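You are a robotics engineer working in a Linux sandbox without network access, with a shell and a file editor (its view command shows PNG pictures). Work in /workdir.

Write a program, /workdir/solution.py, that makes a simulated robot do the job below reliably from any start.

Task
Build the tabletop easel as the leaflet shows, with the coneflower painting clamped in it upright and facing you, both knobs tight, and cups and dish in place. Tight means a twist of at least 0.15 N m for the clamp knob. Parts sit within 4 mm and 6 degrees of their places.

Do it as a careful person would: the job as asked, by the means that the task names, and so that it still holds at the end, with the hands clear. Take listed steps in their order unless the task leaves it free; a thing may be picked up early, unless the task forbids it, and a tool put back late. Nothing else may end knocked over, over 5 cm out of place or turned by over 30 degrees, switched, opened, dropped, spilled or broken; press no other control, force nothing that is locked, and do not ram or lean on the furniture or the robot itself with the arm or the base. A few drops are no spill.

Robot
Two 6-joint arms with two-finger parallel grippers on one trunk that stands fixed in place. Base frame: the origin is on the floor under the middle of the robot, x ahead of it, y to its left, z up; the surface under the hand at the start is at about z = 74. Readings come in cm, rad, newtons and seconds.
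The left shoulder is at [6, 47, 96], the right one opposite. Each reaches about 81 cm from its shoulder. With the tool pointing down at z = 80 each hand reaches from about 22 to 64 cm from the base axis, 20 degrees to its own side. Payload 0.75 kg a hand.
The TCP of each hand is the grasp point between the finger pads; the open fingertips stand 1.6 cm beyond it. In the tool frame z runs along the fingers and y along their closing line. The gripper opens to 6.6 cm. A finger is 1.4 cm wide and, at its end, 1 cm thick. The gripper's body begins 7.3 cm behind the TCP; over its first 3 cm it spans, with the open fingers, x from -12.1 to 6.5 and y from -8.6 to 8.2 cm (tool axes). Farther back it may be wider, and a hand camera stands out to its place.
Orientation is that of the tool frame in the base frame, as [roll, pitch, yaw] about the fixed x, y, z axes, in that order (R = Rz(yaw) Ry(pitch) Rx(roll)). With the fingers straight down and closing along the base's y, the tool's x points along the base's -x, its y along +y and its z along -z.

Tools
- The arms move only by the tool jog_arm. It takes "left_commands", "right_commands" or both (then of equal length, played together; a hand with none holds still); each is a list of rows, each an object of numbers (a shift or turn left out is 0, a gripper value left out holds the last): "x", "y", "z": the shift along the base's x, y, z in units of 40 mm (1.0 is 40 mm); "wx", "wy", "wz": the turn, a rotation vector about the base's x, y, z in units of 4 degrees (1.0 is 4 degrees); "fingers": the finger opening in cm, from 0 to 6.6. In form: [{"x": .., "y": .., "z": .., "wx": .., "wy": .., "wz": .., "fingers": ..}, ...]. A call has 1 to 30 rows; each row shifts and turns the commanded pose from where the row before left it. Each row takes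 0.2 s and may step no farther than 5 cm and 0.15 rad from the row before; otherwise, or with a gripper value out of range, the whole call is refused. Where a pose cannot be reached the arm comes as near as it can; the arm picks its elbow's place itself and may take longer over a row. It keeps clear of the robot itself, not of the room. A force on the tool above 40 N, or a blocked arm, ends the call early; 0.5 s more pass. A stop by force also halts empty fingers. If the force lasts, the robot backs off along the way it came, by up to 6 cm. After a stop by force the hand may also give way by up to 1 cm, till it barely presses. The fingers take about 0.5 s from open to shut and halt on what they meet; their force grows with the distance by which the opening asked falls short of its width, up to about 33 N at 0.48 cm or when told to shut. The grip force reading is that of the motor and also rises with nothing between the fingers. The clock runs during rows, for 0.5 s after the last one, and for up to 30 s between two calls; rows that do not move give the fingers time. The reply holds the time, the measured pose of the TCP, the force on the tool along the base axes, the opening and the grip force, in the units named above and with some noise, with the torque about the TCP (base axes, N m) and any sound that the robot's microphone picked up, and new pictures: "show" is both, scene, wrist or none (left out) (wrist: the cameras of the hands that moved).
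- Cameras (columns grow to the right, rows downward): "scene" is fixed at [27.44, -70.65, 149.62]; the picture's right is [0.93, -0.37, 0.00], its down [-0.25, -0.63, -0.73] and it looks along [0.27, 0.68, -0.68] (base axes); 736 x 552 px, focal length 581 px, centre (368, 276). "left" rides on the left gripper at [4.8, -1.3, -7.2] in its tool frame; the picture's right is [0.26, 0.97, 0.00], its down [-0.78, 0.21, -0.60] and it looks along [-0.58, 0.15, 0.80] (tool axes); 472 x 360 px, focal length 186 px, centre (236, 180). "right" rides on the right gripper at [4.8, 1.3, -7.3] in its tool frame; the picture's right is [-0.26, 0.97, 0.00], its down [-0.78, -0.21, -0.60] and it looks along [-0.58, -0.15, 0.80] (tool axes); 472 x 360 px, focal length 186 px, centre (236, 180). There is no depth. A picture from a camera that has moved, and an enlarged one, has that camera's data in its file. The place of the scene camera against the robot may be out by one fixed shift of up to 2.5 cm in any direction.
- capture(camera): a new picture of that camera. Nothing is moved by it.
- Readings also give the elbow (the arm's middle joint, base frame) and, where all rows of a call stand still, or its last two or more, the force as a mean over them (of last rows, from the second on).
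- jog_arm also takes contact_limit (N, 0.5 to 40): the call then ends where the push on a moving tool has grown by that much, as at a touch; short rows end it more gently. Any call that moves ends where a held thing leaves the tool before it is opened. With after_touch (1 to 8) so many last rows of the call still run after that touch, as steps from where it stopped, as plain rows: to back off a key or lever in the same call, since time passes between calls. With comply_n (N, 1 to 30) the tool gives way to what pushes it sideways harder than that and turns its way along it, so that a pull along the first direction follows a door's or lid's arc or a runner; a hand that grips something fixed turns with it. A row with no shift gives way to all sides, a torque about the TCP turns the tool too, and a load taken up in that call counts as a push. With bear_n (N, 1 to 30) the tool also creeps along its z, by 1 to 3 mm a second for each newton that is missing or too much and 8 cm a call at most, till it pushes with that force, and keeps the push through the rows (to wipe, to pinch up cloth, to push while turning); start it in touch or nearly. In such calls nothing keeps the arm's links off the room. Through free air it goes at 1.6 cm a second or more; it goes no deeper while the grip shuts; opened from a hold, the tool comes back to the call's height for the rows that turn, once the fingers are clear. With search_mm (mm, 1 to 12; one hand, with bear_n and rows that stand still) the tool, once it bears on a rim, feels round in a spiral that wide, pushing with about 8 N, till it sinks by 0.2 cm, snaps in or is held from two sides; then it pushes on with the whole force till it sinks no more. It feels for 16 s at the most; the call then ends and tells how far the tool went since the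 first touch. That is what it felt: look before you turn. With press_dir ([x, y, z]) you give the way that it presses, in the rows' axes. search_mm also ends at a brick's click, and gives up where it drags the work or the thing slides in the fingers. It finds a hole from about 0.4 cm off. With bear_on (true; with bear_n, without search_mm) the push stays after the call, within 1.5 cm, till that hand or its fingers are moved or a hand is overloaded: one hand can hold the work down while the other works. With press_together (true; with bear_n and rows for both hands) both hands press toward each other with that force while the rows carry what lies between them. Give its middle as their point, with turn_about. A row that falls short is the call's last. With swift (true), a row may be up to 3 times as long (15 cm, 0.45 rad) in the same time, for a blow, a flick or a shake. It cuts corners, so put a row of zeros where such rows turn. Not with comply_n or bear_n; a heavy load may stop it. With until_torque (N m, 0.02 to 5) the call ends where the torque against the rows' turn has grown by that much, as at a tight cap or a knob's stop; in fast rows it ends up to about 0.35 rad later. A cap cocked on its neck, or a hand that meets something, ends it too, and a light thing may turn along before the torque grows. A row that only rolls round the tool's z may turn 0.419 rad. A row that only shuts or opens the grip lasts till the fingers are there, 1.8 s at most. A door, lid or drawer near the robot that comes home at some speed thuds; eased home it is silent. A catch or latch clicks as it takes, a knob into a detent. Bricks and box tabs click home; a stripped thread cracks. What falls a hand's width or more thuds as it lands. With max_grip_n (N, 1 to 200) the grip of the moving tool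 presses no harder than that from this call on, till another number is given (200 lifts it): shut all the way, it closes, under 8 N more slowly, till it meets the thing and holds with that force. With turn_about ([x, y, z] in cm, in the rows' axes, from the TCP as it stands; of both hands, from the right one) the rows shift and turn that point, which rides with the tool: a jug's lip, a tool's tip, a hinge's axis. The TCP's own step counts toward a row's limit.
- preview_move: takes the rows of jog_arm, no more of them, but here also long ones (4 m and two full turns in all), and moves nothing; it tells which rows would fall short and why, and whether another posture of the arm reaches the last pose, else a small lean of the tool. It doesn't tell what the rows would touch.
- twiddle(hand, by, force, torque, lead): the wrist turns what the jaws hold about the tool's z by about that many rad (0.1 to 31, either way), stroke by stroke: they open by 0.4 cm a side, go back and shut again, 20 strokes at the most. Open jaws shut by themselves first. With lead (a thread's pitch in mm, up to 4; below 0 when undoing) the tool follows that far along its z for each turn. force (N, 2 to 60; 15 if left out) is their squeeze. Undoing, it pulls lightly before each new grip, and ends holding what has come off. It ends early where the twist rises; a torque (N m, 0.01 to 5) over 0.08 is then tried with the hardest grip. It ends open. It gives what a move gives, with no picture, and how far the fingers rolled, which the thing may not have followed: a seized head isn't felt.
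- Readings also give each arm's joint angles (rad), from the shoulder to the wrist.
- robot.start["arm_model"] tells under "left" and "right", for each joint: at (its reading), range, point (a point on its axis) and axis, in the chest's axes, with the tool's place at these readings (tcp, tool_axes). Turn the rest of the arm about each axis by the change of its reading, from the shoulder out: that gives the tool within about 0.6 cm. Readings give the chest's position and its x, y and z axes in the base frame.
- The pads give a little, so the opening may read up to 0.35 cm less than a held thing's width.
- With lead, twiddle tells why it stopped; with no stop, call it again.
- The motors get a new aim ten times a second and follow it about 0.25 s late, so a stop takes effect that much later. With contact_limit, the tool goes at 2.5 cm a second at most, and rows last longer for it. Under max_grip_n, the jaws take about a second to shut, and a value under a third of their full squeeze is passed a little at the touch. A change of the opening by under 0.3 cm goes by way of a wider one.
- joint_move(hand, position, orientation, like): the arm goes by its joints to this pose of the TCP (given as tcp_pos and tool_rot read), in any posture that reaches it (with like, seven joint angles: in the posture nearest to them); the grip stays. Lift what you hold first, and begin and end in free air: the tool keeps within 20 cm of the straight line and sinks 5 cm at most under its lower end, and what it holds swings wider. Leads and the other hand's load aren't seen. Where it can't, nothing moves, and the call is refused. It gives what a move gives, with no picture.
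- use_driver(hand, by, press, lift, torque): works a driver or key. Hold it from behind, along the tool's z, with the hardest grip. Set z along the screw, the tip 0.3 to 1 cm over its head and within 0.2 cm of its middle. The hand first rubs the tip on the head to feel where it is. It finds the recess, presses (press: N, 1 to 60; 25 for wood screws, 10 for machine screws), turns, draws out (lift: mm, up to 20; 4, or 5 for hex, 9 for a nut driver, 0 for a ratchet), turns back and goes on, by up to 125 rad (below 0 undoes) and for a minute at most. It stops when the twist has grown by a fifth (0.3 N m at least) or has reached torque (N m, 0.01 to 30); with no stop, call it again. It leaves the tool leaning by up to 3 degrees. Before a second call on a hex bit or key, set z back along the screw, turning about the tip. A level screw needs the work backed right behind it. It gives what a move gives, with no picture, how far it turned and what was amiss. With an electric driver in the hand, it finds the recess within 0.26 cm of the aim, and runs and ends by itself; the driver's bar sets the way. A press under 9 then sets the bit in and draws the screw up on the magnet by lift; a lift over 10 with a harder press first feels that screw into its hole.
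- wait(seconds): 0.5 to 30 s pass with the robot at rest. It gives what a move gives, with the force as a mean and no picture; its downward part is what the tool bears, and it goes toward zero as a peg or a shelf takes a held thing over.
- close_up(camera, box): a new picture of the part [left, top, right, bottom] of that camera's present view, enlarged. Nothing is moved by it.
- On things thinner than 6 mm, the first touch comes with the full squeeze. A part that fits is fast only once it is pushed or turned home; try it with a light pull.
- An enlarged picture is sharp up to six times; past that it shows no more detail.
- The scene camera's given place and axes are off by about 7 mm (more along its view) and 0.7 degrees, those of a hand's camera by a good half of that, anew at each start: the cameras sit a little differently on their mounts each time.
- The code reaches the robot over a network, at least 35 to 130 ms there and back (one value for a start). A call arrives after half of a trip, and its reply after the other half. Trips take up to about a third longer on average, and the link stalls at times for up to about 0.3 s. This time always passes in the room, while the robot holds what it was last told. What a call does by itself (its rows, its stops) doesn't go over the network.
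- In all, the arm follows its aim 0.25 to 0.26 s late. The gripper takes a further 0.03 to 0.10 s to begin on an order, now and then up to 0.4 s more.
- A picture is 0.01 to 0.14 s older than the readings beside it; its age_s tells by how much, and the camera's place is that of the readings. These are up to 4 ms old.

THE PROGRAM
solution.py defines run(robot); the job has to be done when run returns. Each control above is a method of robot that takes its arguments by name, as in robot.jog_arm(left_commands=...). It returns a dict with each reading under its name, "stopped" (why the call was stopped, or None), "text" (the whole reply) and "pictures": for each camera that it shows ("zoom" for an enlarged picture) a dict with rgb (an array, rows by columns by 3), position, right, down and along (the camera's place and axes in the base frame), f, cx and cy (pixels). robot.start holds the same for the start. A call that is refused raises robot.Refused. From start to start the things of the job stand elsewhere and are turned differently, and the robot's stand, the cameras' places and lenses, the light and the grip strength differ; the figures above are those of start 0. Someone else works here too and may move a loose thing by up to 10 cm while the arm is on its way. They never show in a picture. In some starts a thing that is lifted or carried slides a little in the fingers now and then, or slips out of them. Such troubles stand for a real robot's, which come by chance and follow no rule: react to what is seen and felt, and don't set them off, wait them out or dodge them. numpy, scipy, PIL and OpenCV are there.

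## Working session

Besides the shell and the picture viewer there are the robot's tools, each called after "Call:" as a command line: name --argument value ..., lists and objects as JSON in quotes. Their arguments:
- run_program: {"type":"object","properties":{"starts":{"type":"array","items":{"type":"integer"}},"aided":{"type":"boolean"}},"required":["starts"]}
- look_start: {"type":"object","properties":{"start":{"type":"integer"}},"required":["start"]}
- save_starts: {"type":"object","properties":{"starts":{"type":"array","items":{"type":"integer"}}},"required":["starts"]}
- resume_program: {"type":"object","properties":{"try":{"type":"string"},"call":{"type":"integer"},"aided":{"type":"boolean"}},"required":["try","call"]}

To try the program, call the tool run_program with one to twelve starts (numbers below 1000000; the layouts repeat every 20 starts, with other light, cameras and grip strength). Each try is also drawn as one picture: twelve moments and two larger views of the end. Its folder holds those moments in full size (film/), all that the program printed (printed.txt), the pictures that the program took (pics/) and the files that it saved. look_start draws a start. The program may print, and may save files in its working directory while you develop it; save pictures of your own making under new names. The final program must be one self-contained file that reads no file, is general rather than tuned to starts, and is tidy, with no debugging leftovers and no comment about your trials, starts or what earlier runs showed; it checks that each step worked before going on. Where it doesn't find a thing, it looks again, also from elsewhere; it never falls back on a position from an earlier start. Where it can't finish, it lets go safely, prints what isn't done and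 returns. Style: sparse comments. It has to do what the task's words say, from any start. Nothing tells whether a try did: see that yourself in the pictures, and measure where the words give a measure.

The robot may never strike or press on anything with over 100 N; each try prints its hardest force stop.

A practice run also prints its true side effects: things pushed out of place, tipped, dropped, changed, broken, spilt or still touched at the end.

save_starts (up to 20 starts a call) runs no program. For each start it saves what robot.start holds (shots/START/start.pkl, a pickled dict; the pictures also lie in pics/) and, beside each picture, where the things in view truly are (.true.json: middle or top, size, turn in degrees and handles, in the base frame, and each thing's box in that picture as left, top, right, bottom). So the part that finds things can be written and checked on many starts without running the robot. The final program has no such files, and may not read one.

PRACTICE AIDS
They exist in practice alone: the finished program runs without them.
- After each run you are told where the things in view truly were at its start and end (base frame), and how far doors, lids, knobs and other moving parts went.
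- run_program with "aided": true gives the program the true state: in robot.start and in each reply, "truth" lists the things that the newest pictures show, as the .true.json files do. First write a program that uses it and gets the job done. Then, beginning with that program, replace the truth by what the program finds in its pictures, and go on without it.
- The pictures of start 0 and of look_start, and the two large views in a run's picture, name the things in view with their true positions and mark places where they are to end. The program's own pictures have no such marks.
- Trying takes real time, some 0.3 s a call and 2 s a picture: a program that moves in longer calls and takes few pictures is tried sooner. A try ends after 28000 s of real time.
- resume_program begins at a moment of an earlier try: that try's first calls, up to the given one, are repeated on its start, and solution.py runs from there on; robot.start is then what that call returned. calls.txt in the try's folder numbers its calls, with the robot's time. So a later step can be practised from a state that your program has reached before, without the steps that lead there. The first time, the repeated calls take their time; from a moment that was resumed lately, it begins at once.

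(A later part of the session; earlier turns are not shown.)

```bash
cd /workdir; cat src/f_bench.py
```

```text
# ---------------------------------------------------------------- the bench and looking at it

class Part(Body):
    def __init__(self, name):
        super().__init__(name, SHAPES[name])
        self.found = self.placed = self.level = False
        self.side = 0

    @property
    def held(self):
        return isinstance(self.parent, Hand)

    @property
    def corners(self):
        return apply(self.T, self.shape.corners)


class Bench:
    def __init__(self, robot):
        self.robot, self.belief = robot, Belief()
        self.trunk = Body('trunk', TRUNK)
        self.arms = [Arm(robot, self.belief, side, self.trunk) for side in SIDES]
        for arm, other in zip(self.arms, self.arms[::-1]):
            arm.pair, arm.other = self.arms, other
        self.camera = Body('scene camera', local=stated_pose(robot.start['pictures']['scene']), parent=self.trunk)
        self.belief.forget(self.trunk, spread((2.5, 2.5, 0.5), (0.2, 0.2, 1.2)))
        self.belief.forget(self.camera, spread(1.5, 0.8))
        self.board = Body('board', SHAPES['board'], shift(47, 0, BOARD_Z))
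        self.rests = Body('rests', SHAPES['rests'], parent=self.board)
        self.leaflet = Body('leaflet', SHAPES['leaflet'], shift(23, 35, TABLE_Z - BOARD_Z) @ turn(Y, 27), self.board)
        self.table, room = Body('table', TABLE, parent=self.board), Body('room', ROOM, parent=self.board)
        self.fixed = [self.board, self.rests, self.leaflet, self.table, room, self.trunk]
        self.kit = [Part(name) for name in KIT]
        self.base = self.kit[0]
        for body in [self.leaflet] + self.kit:
            self.belief.forget(body, spread(0, 0))

    @property
    def parts(self):
        return [p for p in self.kit if p.found]

    def blockers(self):
        return self.fixed[:3] + self.parts

    def obstacles(self, arm, without=()):
        return self.fixed + arm.other.bodies + [p for p in self.parts if p is not arm.held and p not in without]

    def travel(self, arm, q, fingers=None):
        for _ in range(4):
            arm.follow(arm.route(q, self.obstacles(arm)), fingers=None if arm.held else fingers)
            cm, degrees = apart(arm.T, arm.fk(q))
            if np.abs(arm.q - q).max() < 0.08 or cm < 1.5 and degrees < 5 and np.abs(arm.q - q).max() < 0.4:
                return
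        raise Mishap('the %s arm did not get to its place' % arm.name)

    def park(self, arm):
        """Draws the arm back to where it is least in the scene camera's way."""
        if arm.home is None:
            homes = np.array([(yaw * arm.side, *fold) for yaw in (0, 0.3, 0.7, 1.2, 1.6) for fold in FOLDS])
            points = apply(self.board.T, box(np.arange(-20, 25, 4), np.arange(-46, 50, 4), (1, 20)))
            covered = [hidden(self.camera.T[:3, 3], points, arm.bodies_at(q)).mean() for q in homes]
            cost = covered + 0.0003 * np.arange(len(homes)) + (arm.room(homes, OPEN, self.fixed) < 2.9)
            arm.home = homes[np.argmin(cost)]
        if apart(arm.T, arm.fk(arm.home))[0] > 3 or norm(arm.q - arm.home) > 0.8:
            self.travel(arm, arm.home)

    def screens(self, arm=None):
        return arm.fingers + arm.other.bodies if arm else self.arms[0].bodies + self.arms[1].bodies

    def pixels(self, arm, points):
        """Where the points lie in the whole picture of a hand's camera or the scene's, as shares of its size."""
        whole, camera = self.robot.start['pictures'][arm.name if arm else 'scene'], arm.camera if arm else self.camera
        local = apply(inv(camera.T), points)
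        return whole['f'] * local[:, :2] / np.maximum(local[:, 2:], 0.1) / whole['rgb'].shape[1::-1] + 0.5

    def shows(self, arm, points, without=()):
        """The share of the points that a hand's camera or the scene's can see."""
        eye = (arm.camera if arm else self.camera).T[:3, 3]
        covered = hidden(eye, points, self.screens(arm) + [b for b in self.blockers() if b not in without])
        return np.mean(~covered & np.all(np.abs(self.pixels(arm, points) - 0.5) < 0.48, 1))

    def snap(self, arm=None, points=None, most=5.5):
        """A view from a hand's camera or else the scene's, enlarged round the points if there are any."""
        if points is None:
            return self.crop(arm)
        uv = np.clip(self.pixels(arm, points), 0, 1)
        return self.crop(arm, (uv.min(0) + uv.max(0)) / 2, max(np.ptp(uv, axis=0).max() * 1.15, 1 / most))

    def crop(self, arm, middle=None, share=1.0):
        name = arm.name if arm else 'scene'
        if share < 0.85:
            corner, size = np.clip(middle - share / 2, 0, 1 - share), self.robot.start['pictures'][name]['rgb'].shape[1::-1]
            reply = self.robot.close_up(camera=name, box=[int(v) for v in np.r_[corner * size, (corner + share) * size]])
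        else:
            reply = self.robot.capture(camera=name)
        return View(reply['pictures']['zoom' if share < 0.85 else name], arm.camera if arm else self.camera, self.screens(arm))

    def tiles(self):
        """Enlarged scene views that cover the table."""
        uv = self.pixels(None, apply(self.board.T, box(np.arange(-20, 29, 4), np.arange(-48, 53, 4), (-1, 3))))
        uv, views = uv[np.all((uv > 0) & (uv < 1), 1)], []
        middles = box(*[np.linspace(0.2, 0.8, 13)] * 2, (0,))[:, :2]
        while len(uv):
            inside = np.abs(uv - middles[:, None]).max(2) < 0.2001
            best = np.argmax(inside.sum(1) * inside[:, np.argmax(norm(uv - uv.mean(0), axis=1))])
            views.append(self.crop(None, middles[best], 0.43))
            uv = uv[~inside[best]]
        return views

    def fit(self, views, bodies, least=0.45):
        return fit(self.belief, views, bodies, self.blockers(), least)[0] >= least

    def borne_out(self, views, part):
        """How well the views bear out the part's pose."""
        match = matches(views, part, self.blockers())
        return match.mean() if len(match) > 20 else 0.0

    def marks(self, views, part, T=EYE):
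        """The evidence of an upright's stud and hole, by which its ends differ, for its pose changed by T."""
        marks = Body('marks', MARKS, part.T @ T)
        return np.sum(matches(views, marks, [b for b in self.blockers() if b is not part]) - 0.45) if part.name == 'upright' else 0

    def belied(self, views, part, least):
        """Whether the views should show much of the part, and don't."""
        match = matches(views, part, self.blockers())
        return len(match) > max(20, 0.45 * len(matches(views, part, []))) and match.mean() < least

    def orient(self, view, without=()):
        """Places a view's camera by all that lies still in it."""
        return self.fit([view], [self.board, self.rests] + [p for p in self.parts if p not in without and not p.held], 0.35)

    def unsettle(self, part, cm):
        """Allows for the part having stirred by about that much."""
        half, middle = np.ptp(part.shape.corners, axis=0) / 2, part.T @ pose(part.shape.centre)
        if part.held:
            self.belief.loosen(part, spread((cm, 0.1 * cm, cm), (3 * cm, 12 * cm, 2 * cm)), part.parent.T @ pose(PAD))
        elif part.level:
            self.belief.loosen(part, spread((cm, cm, 0.003), (0.01, 0.01, cm / part.shape.radius / DEG)), pose(part.centre))
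        else:
            self.belief.loosen(part, spread(0.7 * cm, cm / np.sqrt(half @ half - half ** 2) / DEG), middle)

    def vantage(self, arm, points, distance, way=-Z, leeway_degrees=35):
        """Joint angles from which a hand's camera sees the points from about that distance along that way."""
        points = np.reshape(points, (-1, 3))
        sights = unit(unit(way) + RANDOM.normal(size=(700, 3)) * leeway_degrees * DEG / 2)
        ranges = distance * RANDOM.uniform(0.85, 1.25, 700)
        R = rot(sights * RANDOM.uniform(-np.pi, np.pi, (700, 1))) @ swing(unit((0, -0.3, 1)), sights)
        cameras = pose(points.mean(0) - sights * ranges[:, None], R)
        bodies = self.obstacles(arm)
        cost, q = arm.reach((cameras @ inv(arm.camera.local))[:, None], OPEN, bodies, 2.0)
        cost += 0.25 * norm((q[:, 0] - arm.q) * PACE, axis=1) + (between(sights, way) / leeway_degrees) ** 2
        best = [i for i in np.argsort(np.nan_to_num(cost, nan=np.inf))[:25] if np.isfinite(cost[i])]
        if not best:
            raise Mishap('the %s hand has no place to look from' % arm.name)
        return q[min(best, key=lambda i: cost[i] + 4 * hidden(cameras[i, :3, 3], points, bodies).mean()), 0]

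    def find_board(self):
        view = self.snap()
        outlines = [Outline(view, body, [self.board], 8) for body in (self.board, self.rests)]
        shifts = box(np.arange(-14, 14.1, 0.7), np.arange(-20, 20.1, 0.7), (0,))
        score = sum(weight * view.edge_score(view.project(apply(o.body.T, o.body.shape.P[o.index]) + shifts[:, None]),
                                             o.normal, 2).mean(1) for o, weight in zip(outlines, (1, 0.3)))
        self.board.local = pose(shifts[np.argmax(score)]) @ self.board.local
        if not self.orient(view):
            raise Mishap('the board was not found')
        self.belief.loosen(self.leaflet, spread((3, 4, 0.05), (0.1, 0.7, 4)), pose(self.leaflet.T[:3, 3]))
        found = any(self.fit([view], [self.leaflet], 0.55) for _ in range(4))
        self.leaflet.local = shift(-1.5 if found else -4) @ self.leaflet.local
        self.belief.forget(self.leaflet, spread(0, 0))

    def ground(self):
        return Ground([self.board, self.rests, self.table] + [p for p in self.parts if p is self.base and p.placed])

    def adopt(self, part, poses, views):
        """Fits the part from each of these poses, then turned over and laid level, and keeps what is borne out best."""
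        before, results = self.belief.save(), [(0, 0, None, 0, None)]

        def weigh(T, favour, level=False):
            part.local, part.parent, part.found, part.level = T, None, True, level
            self.belief.forget(part, spread(0.04, 0.3))
            self.unsettle(part, 0.25)
            self.fit(views, [part], 0.3)
            match = matches(views, part, self.blockers())
            log('   ',part.name,'%.2f'%favour,len(match),'%.2f %.0f'%(np.sum(match)/(len(match)+1e-9),np.sum(match-.45)),part.T[2,:3].round(2),part.centre.round(1),'%.0f'%self.marks(views,part)) #DEV
            if len(match) > 12:
                results.append((favour * (np.sum(match - 0.45) + 4 * self.marks(views, part)), match.mean(), part.T, favour, self.belief.save()))
            self.belief.restore(before)

        for T, favour in poses:
            weigh(T, favour)
        _, share, T, favour, _ = max(results, key=first)
        for flip in FLIPS.get(part.name, ()) if share > 0.45 else ():
            weigh(T @ flip, favour * (0.8 if (T @ flip - T)[2, :3] @ UPS[part.name][0] < -1 else 1))
        for _, share, T, favour, _ in sorted(results, key=first)[-2:]:
            level = self.ground().level(part.name, T) if share > 0.45 else None
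            if level is not None:
                weigh(level, 1.25 * favour, True)
        _, share, _, _, best = max(results, key=first)
        if share > 0.58:
            self.belief.restore(best)
        return share > 0.58

    def seek(self, parts, views, last=None):
        """Looks for these parts in the views: everywhere, or round the pose in which one was last known."""
        search = Search(views, self.board, self.leaflet, self.ground(), [p for p in self.parts if p is not self.base or not p.placed])
        for part in parts:
            for _ in range(2):
                poses, scores = search.candidates(part.name, None if last is None else apply(last, part.shape.centre), 14)
                likely = [(T, s) for T, s in zip(poses, scores) if s > max(0.65 * scores[0], 0.12)]
                if self.adopt(part, likely + ([] if last is None else [(last, max(scores[0], 0.12))]), views):
                    search.known.append(part)
                    sight = unit(part.centre - views[0].camera.T[:3, 3])
                    self.belief.loosen(part, spread((0, 0, 0.05 if part.level else 0.35), 0), pose(part.centre, swing(Z, sight)))
                    break

    def survey(self):
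        """Checks that the loose parts lie where they were thought to, and finds those that don't."""
        for arm in self.arms:
            self.park(arm)
        views = self.tiles()
        for view in views:
            self.orient(view)
        for part in self.parts:
            if part.parent is None and not part.placed:
                self.unsettle(part, 0.1)
                self.fit(views, [part], 0.55)
                part.found = not self.belied(views, part, 0.55)
        self.seek([p for p in self.kit if not p.found], views)

    def hunt(self):
        """Looks for the missing parts again, from new places."""
        self.survey()
        for arm in self.arms:
            for place in RANDOM.permutation(box((-10, 2, 15), (3, 24, 44), (0,)))[:, :2]:
                if len(self.parts) < len(self.kit) and not arm.held:
                    with contextlib.suppress(Mishap):
                        self.scan(arm, [place], 26)
            self.park(arm)

    def scan(self, arm, places, distance=34):
        """Looks at these places on the board with a hand's camera, for the parts that are still missing too."""
        for x, y in places:
            self.travel(arm, self.vantage(arm, apply(self.board.T, (x, y * arm.side, 0)), distance), OPEN)
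            view = self.snap(arm)
            if self.orient(view) and len(self.parts) < len(self.kit):
                self.seek([p for p in self.kit if not p.found], [view])

    def gauge_camera(self, arm):
        """Finds how the hand's camera sits, from the fingers at two openings."""
        for gap in (2.0, OPEN):
            arm.grip(gap)
            arm.send([{}])
            view = self.snap(arm)
            view.screens = arm.tips
            fit(self.belief, [view], arm.tips, [])

    def get_bearings(self):
        for arm in self.arms:
            self.park(arm)
        self.find_board()
        for arm in self.arms:
            arm.home = None
        self.survey()
        for arm in self.arms:
            self.gauge_camera(arm)
            self.scan(arm, ((-8, 8), (14, 10), (12, 32), (-8, 30)))
            self.park(arm)
        if len(self.parts) < len(self.kit):
            self.hunt()
```

```bash
cd /workdir; sed -n 1,410p src/g_handling.py
```

```text
# ---------------------------------------------------------------- ways to hold the parts

STEPS = (-6.5, -4, -2, 0, 2, 4, 6.5)
SPINS = turn(Z, np.arange(0, 360, 15))
# For each grip: the point between the pads, the line that they close along, and the width.
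GRIPS = {
    'base': [(apply(FRAME, (0, s * SPAN, SOCKET - 2.4)), Y, 3.57) for s in SIDES],
    'upright': [((0, 0, z), axis, width) for z in range(6, 23, 3) for axis, width in ((Y, 1.98), (X, 1.38))],
    'peg': [((0, 0, 0.85), Y, 1.4), ((0, 0, -1.2), Y, 0.57), ((0, 0, -0.25), Z, 3.5)],
    'ledge': [((-1.05, y, 0.9), X, 5.1) for y in STEPS] + [((-1.75, y, 1.14), Z, 2.28) for y in STEPS],
    'painting': [((0, s * 7.2, z), X, 0.4) for s in SIDES for z in (1.5, 3.5, 5.5, 7.5, 9.5)]
    + [((0, y, z), X, 0.4) for y in np.arange(-6, 7, 1.5) for z in (0.8, 10.2)],
    'clamp': [((-0.2, y, 0.85), X, 3.4) for y in STEPS] + [((0.3, y, 0.8), Z, 1.6) for y in STEPS],
    'rail': [((0, y, 0.72), X, 2.4) for y in STEPS] + [((0, y, 0.6), Z, 1.2) for y in STEPS[1:-1]],
    'knob': [((0, 0, 1.05), Y, 2.68), ((0.3, 0, 0.8), Z, 1.6)],
    'cup': [((0, 0, 2.5), Y, 4.2), ((0, 2.02, 2.9), Y, 0.15)],
    'dish': [((0, y, 1.3), X, 4.4) for y in (-2, 0, 2)] + [((0, 3.15, 1.5), Y, 0.3), ((2.05, 0, 1.5), X, 0.3)],
}
OFF_CENTRE = {'upright': 0.14, 'ledge': 0.3, 'painting': 0.12, 'clamp': 0.3, 'rail': 0.35}
WIDER, LOOSE, SHALLOW = 1.6, 0.8, 0.3
# Stages of raising an edge of the painting that juts out only a little above the ground: the painting's tilt, the fingers'
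# slant, how far the lower fingertip is led past the edge, along the painting and level, and the fingers' opening.
# The finger just catches the edge and pinches it; only once the painting stands steeply can it slip farther under.
SCOOP_GAP, TILT_GAP, NUDGE = 6.2, 3.6, 1.3
RAISING = np.array([(0, 32, -0.6, 0, TILT_GAP), (0, 32, 0.5, 0.7, TILT_GAP), (4, 26, 0.4, 1, TILT_GAP), (10, 18, 0.4, 1.2, TILT_GAP),
                    (28, 27, 0.4, 1.2, 0.4), (45, 44, 0.4, 1.2, 0.4), (64, 64, 0.5, 1.2, 0.4), (64, 66, 2, 1.2, 0.4)])


def symmetries(name):
    return SPINS[::1 if name in ROUND else 12 if name in TWOFOLD else 24]


class Holds:
    """Poses G of the tool in a part's frame, by kind of hold and by the part's symmetries."""

    def __init__(self, name, G, width, cost, spun=True):
        self.name, self.width, self.cost = name, np.asarray(width, float), np.asarray(cost, float)
        self.G = symmetries(name if spun else None) @ G[:, None]

    def only(self, some):
        return Holds(self.name, self.G[some, 0], self.width[some], self.cost[some])

    def askew(self, T, shoulders):
        """Some holds from above on a part that lies at T, turned off square about the vertical and raised a little."""
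        poses = (T @ self.G).reshape(-1, 4, 4)
        some = np.flatnonzero((poses[:, 2, 2] < -0.3) & (np.abs(poses[:, 2, 1]) < 0.3))
        stretch = np.min([norm(apply(poses[some], -20 * Z) - shoulder, axis=1) for shoulder in shoulders], 0)
        some = np.union1d(some[np.argsort(stretch)[:200]], RANDOM.permutation(some)[:400])
        degrees, lifts = box((-32, -16, 0, 16, 32), (0, 0.25), (0,)).T[:2, :, None]
        pads, kinds = apply(poses[some], PAD), some // self.G.shape[1]
        G = inv(T) @ shift(z=lifts) @ pose(pads) @ turn(Z, degrees) @ pose(-pads) @ poses[some]
        width, cost = self.width[kinds] + 2 * np.tan(np.abs(degrees) * DEG), self.cost[kinds] + np.abs(degrees) / 8 + 3 * lifts
        return Holds(self.name, G.reshape(-1, 4, 4), width.ravel(), cost.ravel(), False)

    def rate(self, arm, tracks, extra, bodies):
        """Arm.reach for a track from each pose, by hold and symmetry."""
        cost, q = arm.reach(tracks, np.repeat(np.minimum(self.width + extra, OPEN), self.G.shape[1]), bodies, 0.05)
        return cost.reshape(self.G.shape[:2]), q[:, 0].reshape(*self.G.shape[:2], 6)


@functools.cache
def all_holds(name, degrees=15):
    shape, rows = SHAPES[name], []
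    points = shape.P[np.unique(shape.P // min(0.7, shape.radius / 6), axis=0, return_index=True)[1]]
    for point, axis, width in GRIPS[name]:
        turns = (turn(Y, np.arange(0, 360, degrees))[:, None] @ SPINS[::12]).reshape(-1, 4, 4)
        poses = pose(point, facing(np.roll(axis, 1), axis)) @ turns @ pose(-PAD)
        local = apply(inv(poses), points)
        room = [solid.depth(local) - 0.7 for solid in gripper_shape(1).solids + gripper_shape(-1).solids]
        room += [solid.depth(local - (0, s * (width / 2 + 0.15), 0)) for s in SIDES for solid in FINGERS[s].solids]
        cost = OFF_CENTRE.get(name, 0.06) * norm(point - shape.centre) + (name == 'cup' and width < 1)
        rows += [(G @ shift(z=-back), width, cost + 3 * back) for G in poses[np.min(room, (0, 2)) > 0] for back in (0, SHALLOW)]
    return Holds(name, *map(np.array, zip(*rows)))


def cheapest(cost, most):
    return np.argsort(cost)[:min(np.isfinite(cost).sum(), most)]


def leaning(way, degrees):
    """Downward directions that lean along a level way by these angles."""
    return np.outer(np.sin(degrees * DEG), way) - np.outer(np.cos(degrees * DEG), Z)


def lies_flat(part, T):
    return part.name == 'painting' and abs(T[2, 0]) > 0.8 and not part.held


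def scoop(T, G, ground):
    """For holds G on a painting that lies at T: the tracks of the slanted tool that bring its lower finger under the
    edge, the fingers' opening, and how far they then reach under; 0 where there is no way."""
    pad, way = apply(G, PAD), G[:, :3, 2]
    inset = np.min(((8, 5.5) + np.sign(way[:, 1:]) * (pad[:, 1:] - (0, 5.5))) / (np.abs(way[:, 1:]) + 1e-9), 1)
    edge, ahead, across = apply(T, pad - way * inset[:, None]), unit(way @ T[:3, :3].T * (1, 1, 0)), (T @ G)[:, :3, 0]
    floor = np.max([ground.height(edge + a * ahead + b * across) for a in (-1.5, 0, 1, 1.7) for b in (-1.1, 1.1)], 0)
    room = np.minimum(edge[:, 2] - 0.2 - 0.7 * np.abs(across[:, 2]) - floor, 1.5)
    square = (np.abs(way).max(1) > 0.99) & (abs(T[2, 0]) > 0.998) & (norm(np.cross(pad - (0, 0, 5.5), way), axis=1) < 2.1)
    high, stages = room > 1.3, np.tile(RAISING, (len(G), 1, 1))
    under = np.where(high, (room - 0.89) / 0.45, 1.7 * square * (room > 0.95)) * (inset < 1)
    stages[high] = (0, 27, -0.7, 0, SCOOP_GAP)
    stages[high, 1:, 2] = 0.89 * under[high, None] + 0.6
    tilt, slant, past, surplus, gap = (stages * (DEG, DEG, 1, 1, 1)).transpose(2, 0, 1)[..., None]
    ahead, radius = ahead[:, None], (np.abs(way[:, 1:]) @ (16, 11))[:, None, None] - past
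    tips = edge[:, None] + (radius + past + surplus - radius * np.cos(tilt)) * ahead
    tips += Z * (radius * np.sin(tilt) - 0.2 + (tilt == 0) * (np.cos(slant) - room[:, None, None]))
    R = facing(np.cos(slant) * ahead - np.sin(slant) * Z, (T @ G)[:, None, :3, 1])
    return pose(tips, R) @ shift(y=np.sign(R[..., 2, 1]) * gap[..., 0] / 2, z=-1.6), gap[:, 0, 0], under


def overlap(part):
    """How far the fingertips reach onto the painting that they hold."""
    return np.min((8, 5.5) - np.abs(apply(inv(part.local), 1.6 * Z)[1:] - (0, 5.5)))


class Place:
    """Where a part goes. It goes down its own z for depth once its mouths meet the bodies in sight, entering
    by one of the entries: tracks of poses against that of the first touch."""

    last = 0.0

    def __init__(self, where, depth, sight, mouths=((0, 0, 0),), entries=shift(z=np.array([(0.25, -0.7)])), above=2.0):
        self.where, self.depth, self.sight, self.entries = where, depth, sight, entries
        self.mouths, self.above = np.array(mouths, float), above

    def pose(self, out=0.0):
        return self.where() @ shift(z=out)

    def track(self):
        return self.pose(np.r_[self.depth + self.above, np.linspace(self.depth, self.last, 2 + int(self.depth / 3))])


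class Recess(Place):
    """A place into which a part sinks the last bit by its own weight."""

    last = 0.25


class Thread(Place):
    """A place that a part is screwed down into."""

    def track(self):
        return self.pose(self.depth + np.array((self.above, 0, 0, 0))) @ turn(Z, np.array((0, 0, -15, -30)))


class Spot:
    """A pose in which a part can be set down."""

    def __init__(self, T):
        self.T, self.mouths = T, np.zeros((0, 3))

    def track(self):
        return shift(z=np.array((3, 0))) @ self.T


# ---------------------------------------------------------------- planning a part's way

class Planner(Bench):
    def holder(self, part):
        return next((arm for arm in self.arms if arm.held is part), None)

    def scenery(self, part):
        return self.fixed + [p for p in self.parts if p is not part and not p.held]

    def approaches(self, arm, part, holds, T=None, more=()):
        """Costs and joint angles, by hold and symmetry, of picking the part up."""
        T, G = part.T if T is None else T, holds.G.reshape(-1, 4, 4)
        poses, extra, toil, start = (T @ G)[:, None], WIDER, 0, (T @ G)[:, None] @ shift(z=-7)
        if lies_flat(part, T):
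            poses, gap, under = scoop(T, G, self.ground())
            poses[under == 0] = np.nan
            toil = np.where(gap == TILT_GAP, 2, 2.5 * (1.3 - under))[:, None]
            poses, extra, start = shift(z=0.1) @ poses, gap - 0.4, shift(z=3.5) @ poses[:, :1] @ shift(z=-3)
        tracks = np.concatenate([start, poses[:, :1] @ shift(z=-2.8), poses, shift(z=3) @ poses[:, -1:]], 1)
        cost, q = holds.rate(arm, tracks, extra, self.scenery(part) + list(more))
        return cost + 0.08 * np.nan_to_num(norm((q - arm.q) * PACE, axis=-1)) + toil, q

    def ease(self, part, T=None, more=()):
        """The least cost of picking the part up."""
        holds, picks = self.beginnings(part, T, more)
        return min(np.min(cost + holds.cost[:, None]) for cost, _ in picks.values())

    def steering(self, part, poses, holds):
        """The cost, arm, hold, width and joint angles with which the part is best gripped and led through the poses."""
        T, options = poses @ holds.G.reshape(-1, 1, 4, 4), []
        tracks = np.concatenate([T[:, :1] @ shift(z=np.array((-6, -3))), T, T[:, -1:] @ shift(z=-5)], 1)
        for arm in self.arms:
            cost, q = holds.rate(arm, tracks, WIDER, self.scenery(part))
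            cost += holds.cost[:, None]
            k = np.unravel_index(cost.argmin(), cost.shape)
            options.append((cost[k], arm, holds.G[k], holds.width[k[0]], q[k]))
        return min(options, key=first)

    def deliveries(self, arm, part, holds, place):
        """Costs and joint angles, by hold and symmetry, of putting the part in its place and drawing back."""
        T = place.track() @ holds.G.reshape(-1, 1, 4, 4)
        cost, q = holds.rate(arm, np.concatenate([T, T[:, -1:] @ shift(z=np.array((-2, -5)))], 1), LOOSE, self.scenery(part))
        seen = apply(inv(holds.G @ arm.camera.local), place.mouths)
        unseen = np.any(np.abs(seen[..., :2] + (0, 0.35) * seen[..., 2:]) > (1.1, 0.45) * seen[..., 2:], -1)
        return cost + 1.5 * unseen.sum(-1) / max(len(place.mouths), 1) + holds.cost[:, None], q

    def crowding(self, arm, G, width, holds):
        """The cost of each hold for the other hand while this one has the hold G."""
        bodies = [Body('hand', body.shape, G @ shift(y=s * (width + LOOSE) / 2))
                  for body, s in zip([arm.hand] + arm.fingers, (0, 1, -1))]
        balls = arm.other.hand_balls(np.minimum(holds.width + WIDER, OPEN))[:, None]
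        room = clearance(apply(holds.G, balls[..., :3]), balls[..., 3], bodies)
        return np.where(room > 0.5, 1 / np.maximum(room, 0.5), np.inf)

    def meeting(self, part, giver, given, taken, width):
        """The cost and both arms' joint angles for a handover from the hold given to the hold taken."""
        R = Rotation.random(1500, RANDOM).as_matrix()
        T = pose(RANDOM.uniform((24, -16, 82), (46, 16, 104), (1500, 3)), R) @ pose(-part.shape.centre)
        bodies = self.scenery(part)
        T = T[self.room_of(part, T, bodies) > 2.5]
        backs = shift(z=np.array((0, -3, -6)))
        mine, q = giver.reach((T @ given)[:, None] @ backs, width[0] + LOOSE, bodies, 1.5)
        T, mine, q = T[mine < np.inf], mine[mine < np.inf], q[mine < np.inf]
        theirs, r = giver.other.reach((T @ taken)[:, None] @ backs, width[1] + WIDER, bodies, 1.5)
        cost = mine + theirs + 0.08 * (apply(T, part.shape.centre)[:, 2] - 82)
        for i in cheapest(cost, 8):
            if min(giver.other.room(r[i], width[1] + WIDER, giver.bodies_at(q[i, 0], width[0])).min(),
                   giver.room(q[i], width[0] + LOOSE, giver.other.bodies_at(r[i, 0], width[1])).min()) > 0.3:
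                return cost[i], q[i, 0], r[i, 2]
        return np.inf, None, None

    def handovers(self, part, firsts, starts, ends, twice):
        """Options that go on with a handover: their cost, the first arm, its hold, and what it does next."""
        holds, pairs, options = all_holds(part.name), [], []
        for arm, start in starts.items():
            onward = ends[arm.other]
            for k in cheapest(ends[arm], 6 * twice):
                back = self.crowding(arm, holds.G[k, 0], holds.width[k], holds).min(1)
                onward = np.minimum(onward, ends[arm][k] + back + holds.cost + 8)
            some = cheapest(onward, 120)
            seconds = holds.only(some)
            for k in cheapest(start + firsts.cost, 24 * (len(some) > 0)):
                cost = (start[k] + firsts.cost[k] + onward[some, None]
                        + self.crowding(arm, firsts.G[k, 0], firsts.width[k], seconds))
                pairs += [(cost[i].min(), arm, k, seconds.G[i, cost[i].argmin()], seconds.width[i])
                          for i in cheapest(cost.min(1), 12 if part.held else 2)]
        for cost, arm, k, G, width in sorted(pairs, key=first)[:24]:
            if cost + (5 if part.name in OFF_CENTRE else 15) < min(options, key=first, default=[np.inf])[0]:
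                extra, *angles = self.meeting(part, arm, firsts.G[k, 0], G, (firsts.width[k], width))
                options.append((cost + extra + (2 if part.name in OFF_CENTRE else 12), arm, k, (G, width, *angles)))
        return options

    def spots(self, part, aside):
        """Poses in which the part could lie free of all else: on either side of the easel, and where both hands reach."""
        grid, radius = box(np.arange(-18, 14, 1.5), np.arange(-54, 54.1, 1.5), (0,)), part.shape.radius
        inside = np.min((16.5, 42) - np.abs(grid[:, :2]), 1)
        grid[:, 2] = (TABLE_Z - BOARD_Z) * (inside < 0)
        grid = apply(self.board.T, grid[(np.abs(inside) > min(radius + 0.5, 5)) & (grid[:, 0] - radius > -19)])
        others = [b for b in self.scenery(part) + [self.outline] if b not in (self.board, self.table)]
        room = clearance(grid[:, None] + Z, radius, others, 5)
        cramped = np.where(room > 0.5, 6 / (np.abs(room) + 0.1), np.inf)
        costs = [norm(grid[:, :2] - (40, 22 * side), axis=1) / 8 + np.where(grid[:, 1] * side > 0, cramped, np.inf) for side in SIDES]
        if part.name not in OFF_CENTRE:
            costs += [norm(grid[:, :2] - (30, 6 * side), axis=1) + cramped for side in SIDES]
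        points = [grid[i] for cost in costs for i in cheapest(cost, 1)]
        points += [apply(self.base.T, (-1.8, 0, PLATE))] * (part.name in ('knob', 'peg') and not aside)
        ups = np.unique(UPS[part.name], axis=0)
        ups = ups[ups[:, 2] < 1] if part.name == 'peg' else ups
        if not part.held:
            ups = ups[[np.argmax((ups @ (part.T @ symmetries(part.name))[:, 2, :3].T).max(1))]]
        for point, up in itertools.product(points, ups):
            for R in (SPINS[::24 if part.name in ROUND and up[2] else 3] @ pose(R=swing(up, Z)))[:, :3, :3]:
                lowest = (part.shape.corners @ R.T)[:, 2].min()
                yield Spot(pose(point - (R @ part.shape.centre) * (1, 1, 0) - lowest * Z, R))

    def stagings(self, part, firsts, starts, ends, aside):
        """Options that go on by setting the part down where it can be taken better."""
        holds, options = all_holds(part.name), []
        for spot in self.spots(part, aside):
            puts = []
            for arm, start in starts.items():
                some = cheapest(start + firsts.cost, 40)
                cost = start[some] + self.deliveries(arm, part, firsts.only(some), spot)[0].min(1)
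                puts += [(cost[i], arm, some[i]) for i in cheapest(cost, 1)]
            if puts:
                onward = 30 - 5 * (spot.T[2, :3] @ UPS[part.name][0])
                for arm, end in ends.items():
                    some = cheapest(end, 30)
                    again = self.approaches(arm, part, holds.only(some), spot.T, [self.outline] * aside)[0].min(1)
                    onward = np.min(np.r_[onward, again + end[some]])
                cost, arm, k = min(puts, key=first)
                options.append((cost + onward + 4, arm, k, spot))
        return options

    def beginnings(self, part, T=None, more=()):
        """The holds that there are to begin with, and for each arm their costs and joint angles."""
        arm, holds = self.holder(part), all_holds(part.name)
        if arm:
            return Holds(part.name, inv(part.local)[None], [arm.width], [0]), {arm: (np.zeros((1, 1)), arm.q[None, None])}
        picks = {arm: self.approaches(arm, part, holds, T, more) for arm in self.arms}
        if min(cost.min() for cost, _ in picks.values()) == np.inf and part.name != 'painting':
            holds = all_holds(part.name, 5).askew(part.T if T is None else T, [arm.shoulder.T[:3, 3] for arm in self.arms])
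            picks = {arm: self.approaches(arm, part, holds, T, more) for arm in self.arms}
        return holds, picks

    def push_tracks(self, part, T, way, length, ground):
        """Kinds of track on which the fingertips push a part from T that far along the ground, with their opening.
        The painting is so thin that they stand on the ground behind it and push by opening."""
        across, corners, centre = np.cross(Z, way), apply(T, part.shape.corners), apply(T, part.shape.centre)
        along = (corners - centre) @ way
        rear, top = centre + along.min() * way, corners[along < along.min() + 0.5, 2].max()

        outs = [unit((centre - arm.shoulder.T[:3, 3]) * (1, 1, 0)) for arm in self.arms]
        far = np.concatenate([facing(leaning(out, np.arange(30, 56, 5)), np.cross(Z, out)) for out in outs])

        def tracks(R, ends, height, half):
            tips = box((-0.7, 0.7), (-half, half), (1.6,)) @ R.swapaxes(1, 2)
            toes = np.outer((tips @ way).max(1) * (half > 0), way) + np.outer(tips[..., 2].min(1), Z)
            toes += R[:, :, 2] * (1.6, 1.6, 0) - np.outer(1.6 * (R[:, :, 2] @ way) * (half > 0), way)
            T = pose(ends * (1, 1, 0) + height * Z - toes[:, None], R[:, None])
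            return np.concatenate([T[:, :1] @ shift(z=-6), T, T[:, -1:] @ shift(z=-5)], 1)

        if part.name == 'painting':
            strip = rear + np.outer(np.linspace(-3.2 - length, 0.3 + length, 20), way)[:, None] + np.outer((-1, 0, 1), across)
            height, span = ground.height(strip).max(), np.ptp(corners[along < along.min() + 0.5, 2])
            if height + 0.3 < top - (span - 0.4) / 2 < height + 1.9:
                R = np.concatenate([facing(leaning(across, np.arange(-30, 31, 10)), s * way) for s in SIDES])
                yield tracks(R, rear[None] - 1.5 * way, height + 0.1, 0), 2 * length + 1
            return
        gap, ends = np.clip(np.ptp(corners @ across) / 2 - 2, 0, 3), rear + np.outer((-1, length), way)
        R = np.concatenate([facing(leaning(way, np.arange(-45, 46, 15)), s * across) for s in SIDES])
        heights = np.linspace(corners[:, 2].min() + 0.35, min(top, corners[:, 2].min() + 1.8) - 0.3, 3)
        yield np.concatenate([tracks(R, ends, height, gap / 2 + 1) for height in heights]), gap
        yield np.concatenate([tracks(far, ends, height, 1) for height in heights]), 0
        if part.name == 'dish' and T[2, 2] > 0.8:
            yield tracks(far, centre + np.outer((0, length + 1), way), centre[2] + 0.15, 0), 0

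    def push_options(self, part, T, way, length, ground):
        """The cost, arm, track, opening and joint angles of each way to push a part from T."""
        for tracks, gap in self.push_tracks(part, T, way, length, ground):
            for arm in self.arms:
                cost, q = arm.reach(tracks, gap, self.scenery(part), 0.05)
                cost += 2 * (1 + tracks[:, 0, 2, 2]) + tracks[:, 1, 2, 3] - tracks[:, 1, 2, 3].min()
                if cost.min() < np.inf:
                    yield cost.min(), arm, tracks[cost.argmin()], gap, q[cost.argmin(), 0]

    def room_of(self, part, T, bodies):
        balls = part.shape.balls()
        return clearance(apply(T, balls[:, :3]), balls[:, 3], bodies)

    def pushed(self, part, T, way, ground):
        """The length of a short push that way from T and the part's pose after it; None if something stops it.
        A painting that meets the board's side turns square to it."""
        moved = pose(NUDGE * way) @ T
        both = np.array([T, moved])
        (here, rested), _ = ground.rest(PATTERNS[part.name], apply(both, part.shape.centre), both[:, :3, :3])
        if any(self.room_of(part, moved, [body]) < min(0.3, self.room_of(part, T, [body]) - 0.1) for body in (self.rests, self.base)):
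            return None
        if (rested - here)[2, 3] < 0.45:
            level = ground.level(part.name, rested, drop=1.3)
            return NUDGE, rested if level is None else level
        corners, out = apply(T, part.shape.corners), -np.sign(way[1]) * self.board.T[:3, 1]
        if part.name == 'painting' and way @ out < -0.7:
            lead = corners[np.argmin(corners @ out)]
            squared = pose(lead - out * ((lead - self.board.T[:3, 3]) @ out - 42.25), swing(way, -out)) @ pose(-lead) @ T
            return max(apply(squared - T, part.shape.centre) @ way, 0) + 0.55, squared

    def bumps(self, part, T):
        return self.room_of(part, T, [p for p in self.parts if p not in (part, self.base) and not p.placed]) < 0.2

    def pushes(self, part):
        """Options for pushing a part towards where it can be picked up: cost, arm, track, opening, angles, pose after it."""
        ground, havens = self.ground(), apply(self.board.T, box((0,), (-24, 24), (0,)))
        axes = [unit(a * (1, 1, 0)) for a in part.T[:3, :3].T if abs(a[2]) < 0.5]

        def away(T):
            return norm((apply(T, part.shape.centre) - havens)[:, :2], axis=1).min()

        for way in [s * axis for axis in ((self.board.T @ SPINS[:12:3])[:, :3, 0] if part.name in ROUND + ('dish',) else axes)
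                    for s in SIDES]:
            T, toil = part.T, 0
            for length in np.arange(1, 7) * NUDGE:
                step = self.pushed(part, T, way, ground)
                if step is None:
                    break
                T, toil = step[1], toil + 0.13 + self.bumps(part, step[1])
                options = list(self.push_options(part, part.T, way, length, ground))
                worth = min(30 + away(T) if away(T) < away(part.T) - 0.5 else np.inf, self.ease(part, T)) if options else 0
                for cost, *option in options:
                    yield cost + worth + toil, *option, T

    def nudges(self, part):
        """The like for the painting: the first push on the cheapest way to where a finger gets under it."""
        ground, G, count = self.ground(), all_holds(part.name).G[:, 0], itertools.count(1)
        ways = [s * unit(axis * (1, 1, 0)) for axis in part.T[:3, 1:3].T for s in SIDES]
        queue, seen = [(0, 0, False, [(None, 0, part.T)])], set()
        while queue and len(seen) < 400:
            cost, _, arrived, path = heapq.heappop(queue)
            way, length, T = path[-1]
            if arrived:
                leg = [step for step in path[1:3] if step[0] is path[1][0]]
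                options = list(self.push_options(part, part.T, leg[0][0], sum(step[1] for step in leg), ground))
                if not options:
                    leg, options = leg[:1], list(self.push_options(part, part.T, *leg[0][:2], ground))
                return [(cost + option[0], *option[1:], leg[-1][2]) for option in options]
            key = (*np.rint(apply(T - part.T, part.shape.centre) @ np.transpose(ways[::2]) / NUDGE), length < NUDGE)
            if key in seen or way is not None and not any(self.push_options(part, path[-2][2], way, length, ground)):
                continue
            seen.add(key)
            if way is not None and ground.level(part.name, T, 1.2) is not None and scoop(T, G, ground)[2].any():
                ease = self.ease(part, T)
                if ease < np.inf:
                    heapq.heappush(queue, (cost + ease, next(count), True, path))
            for onward in ways:
```

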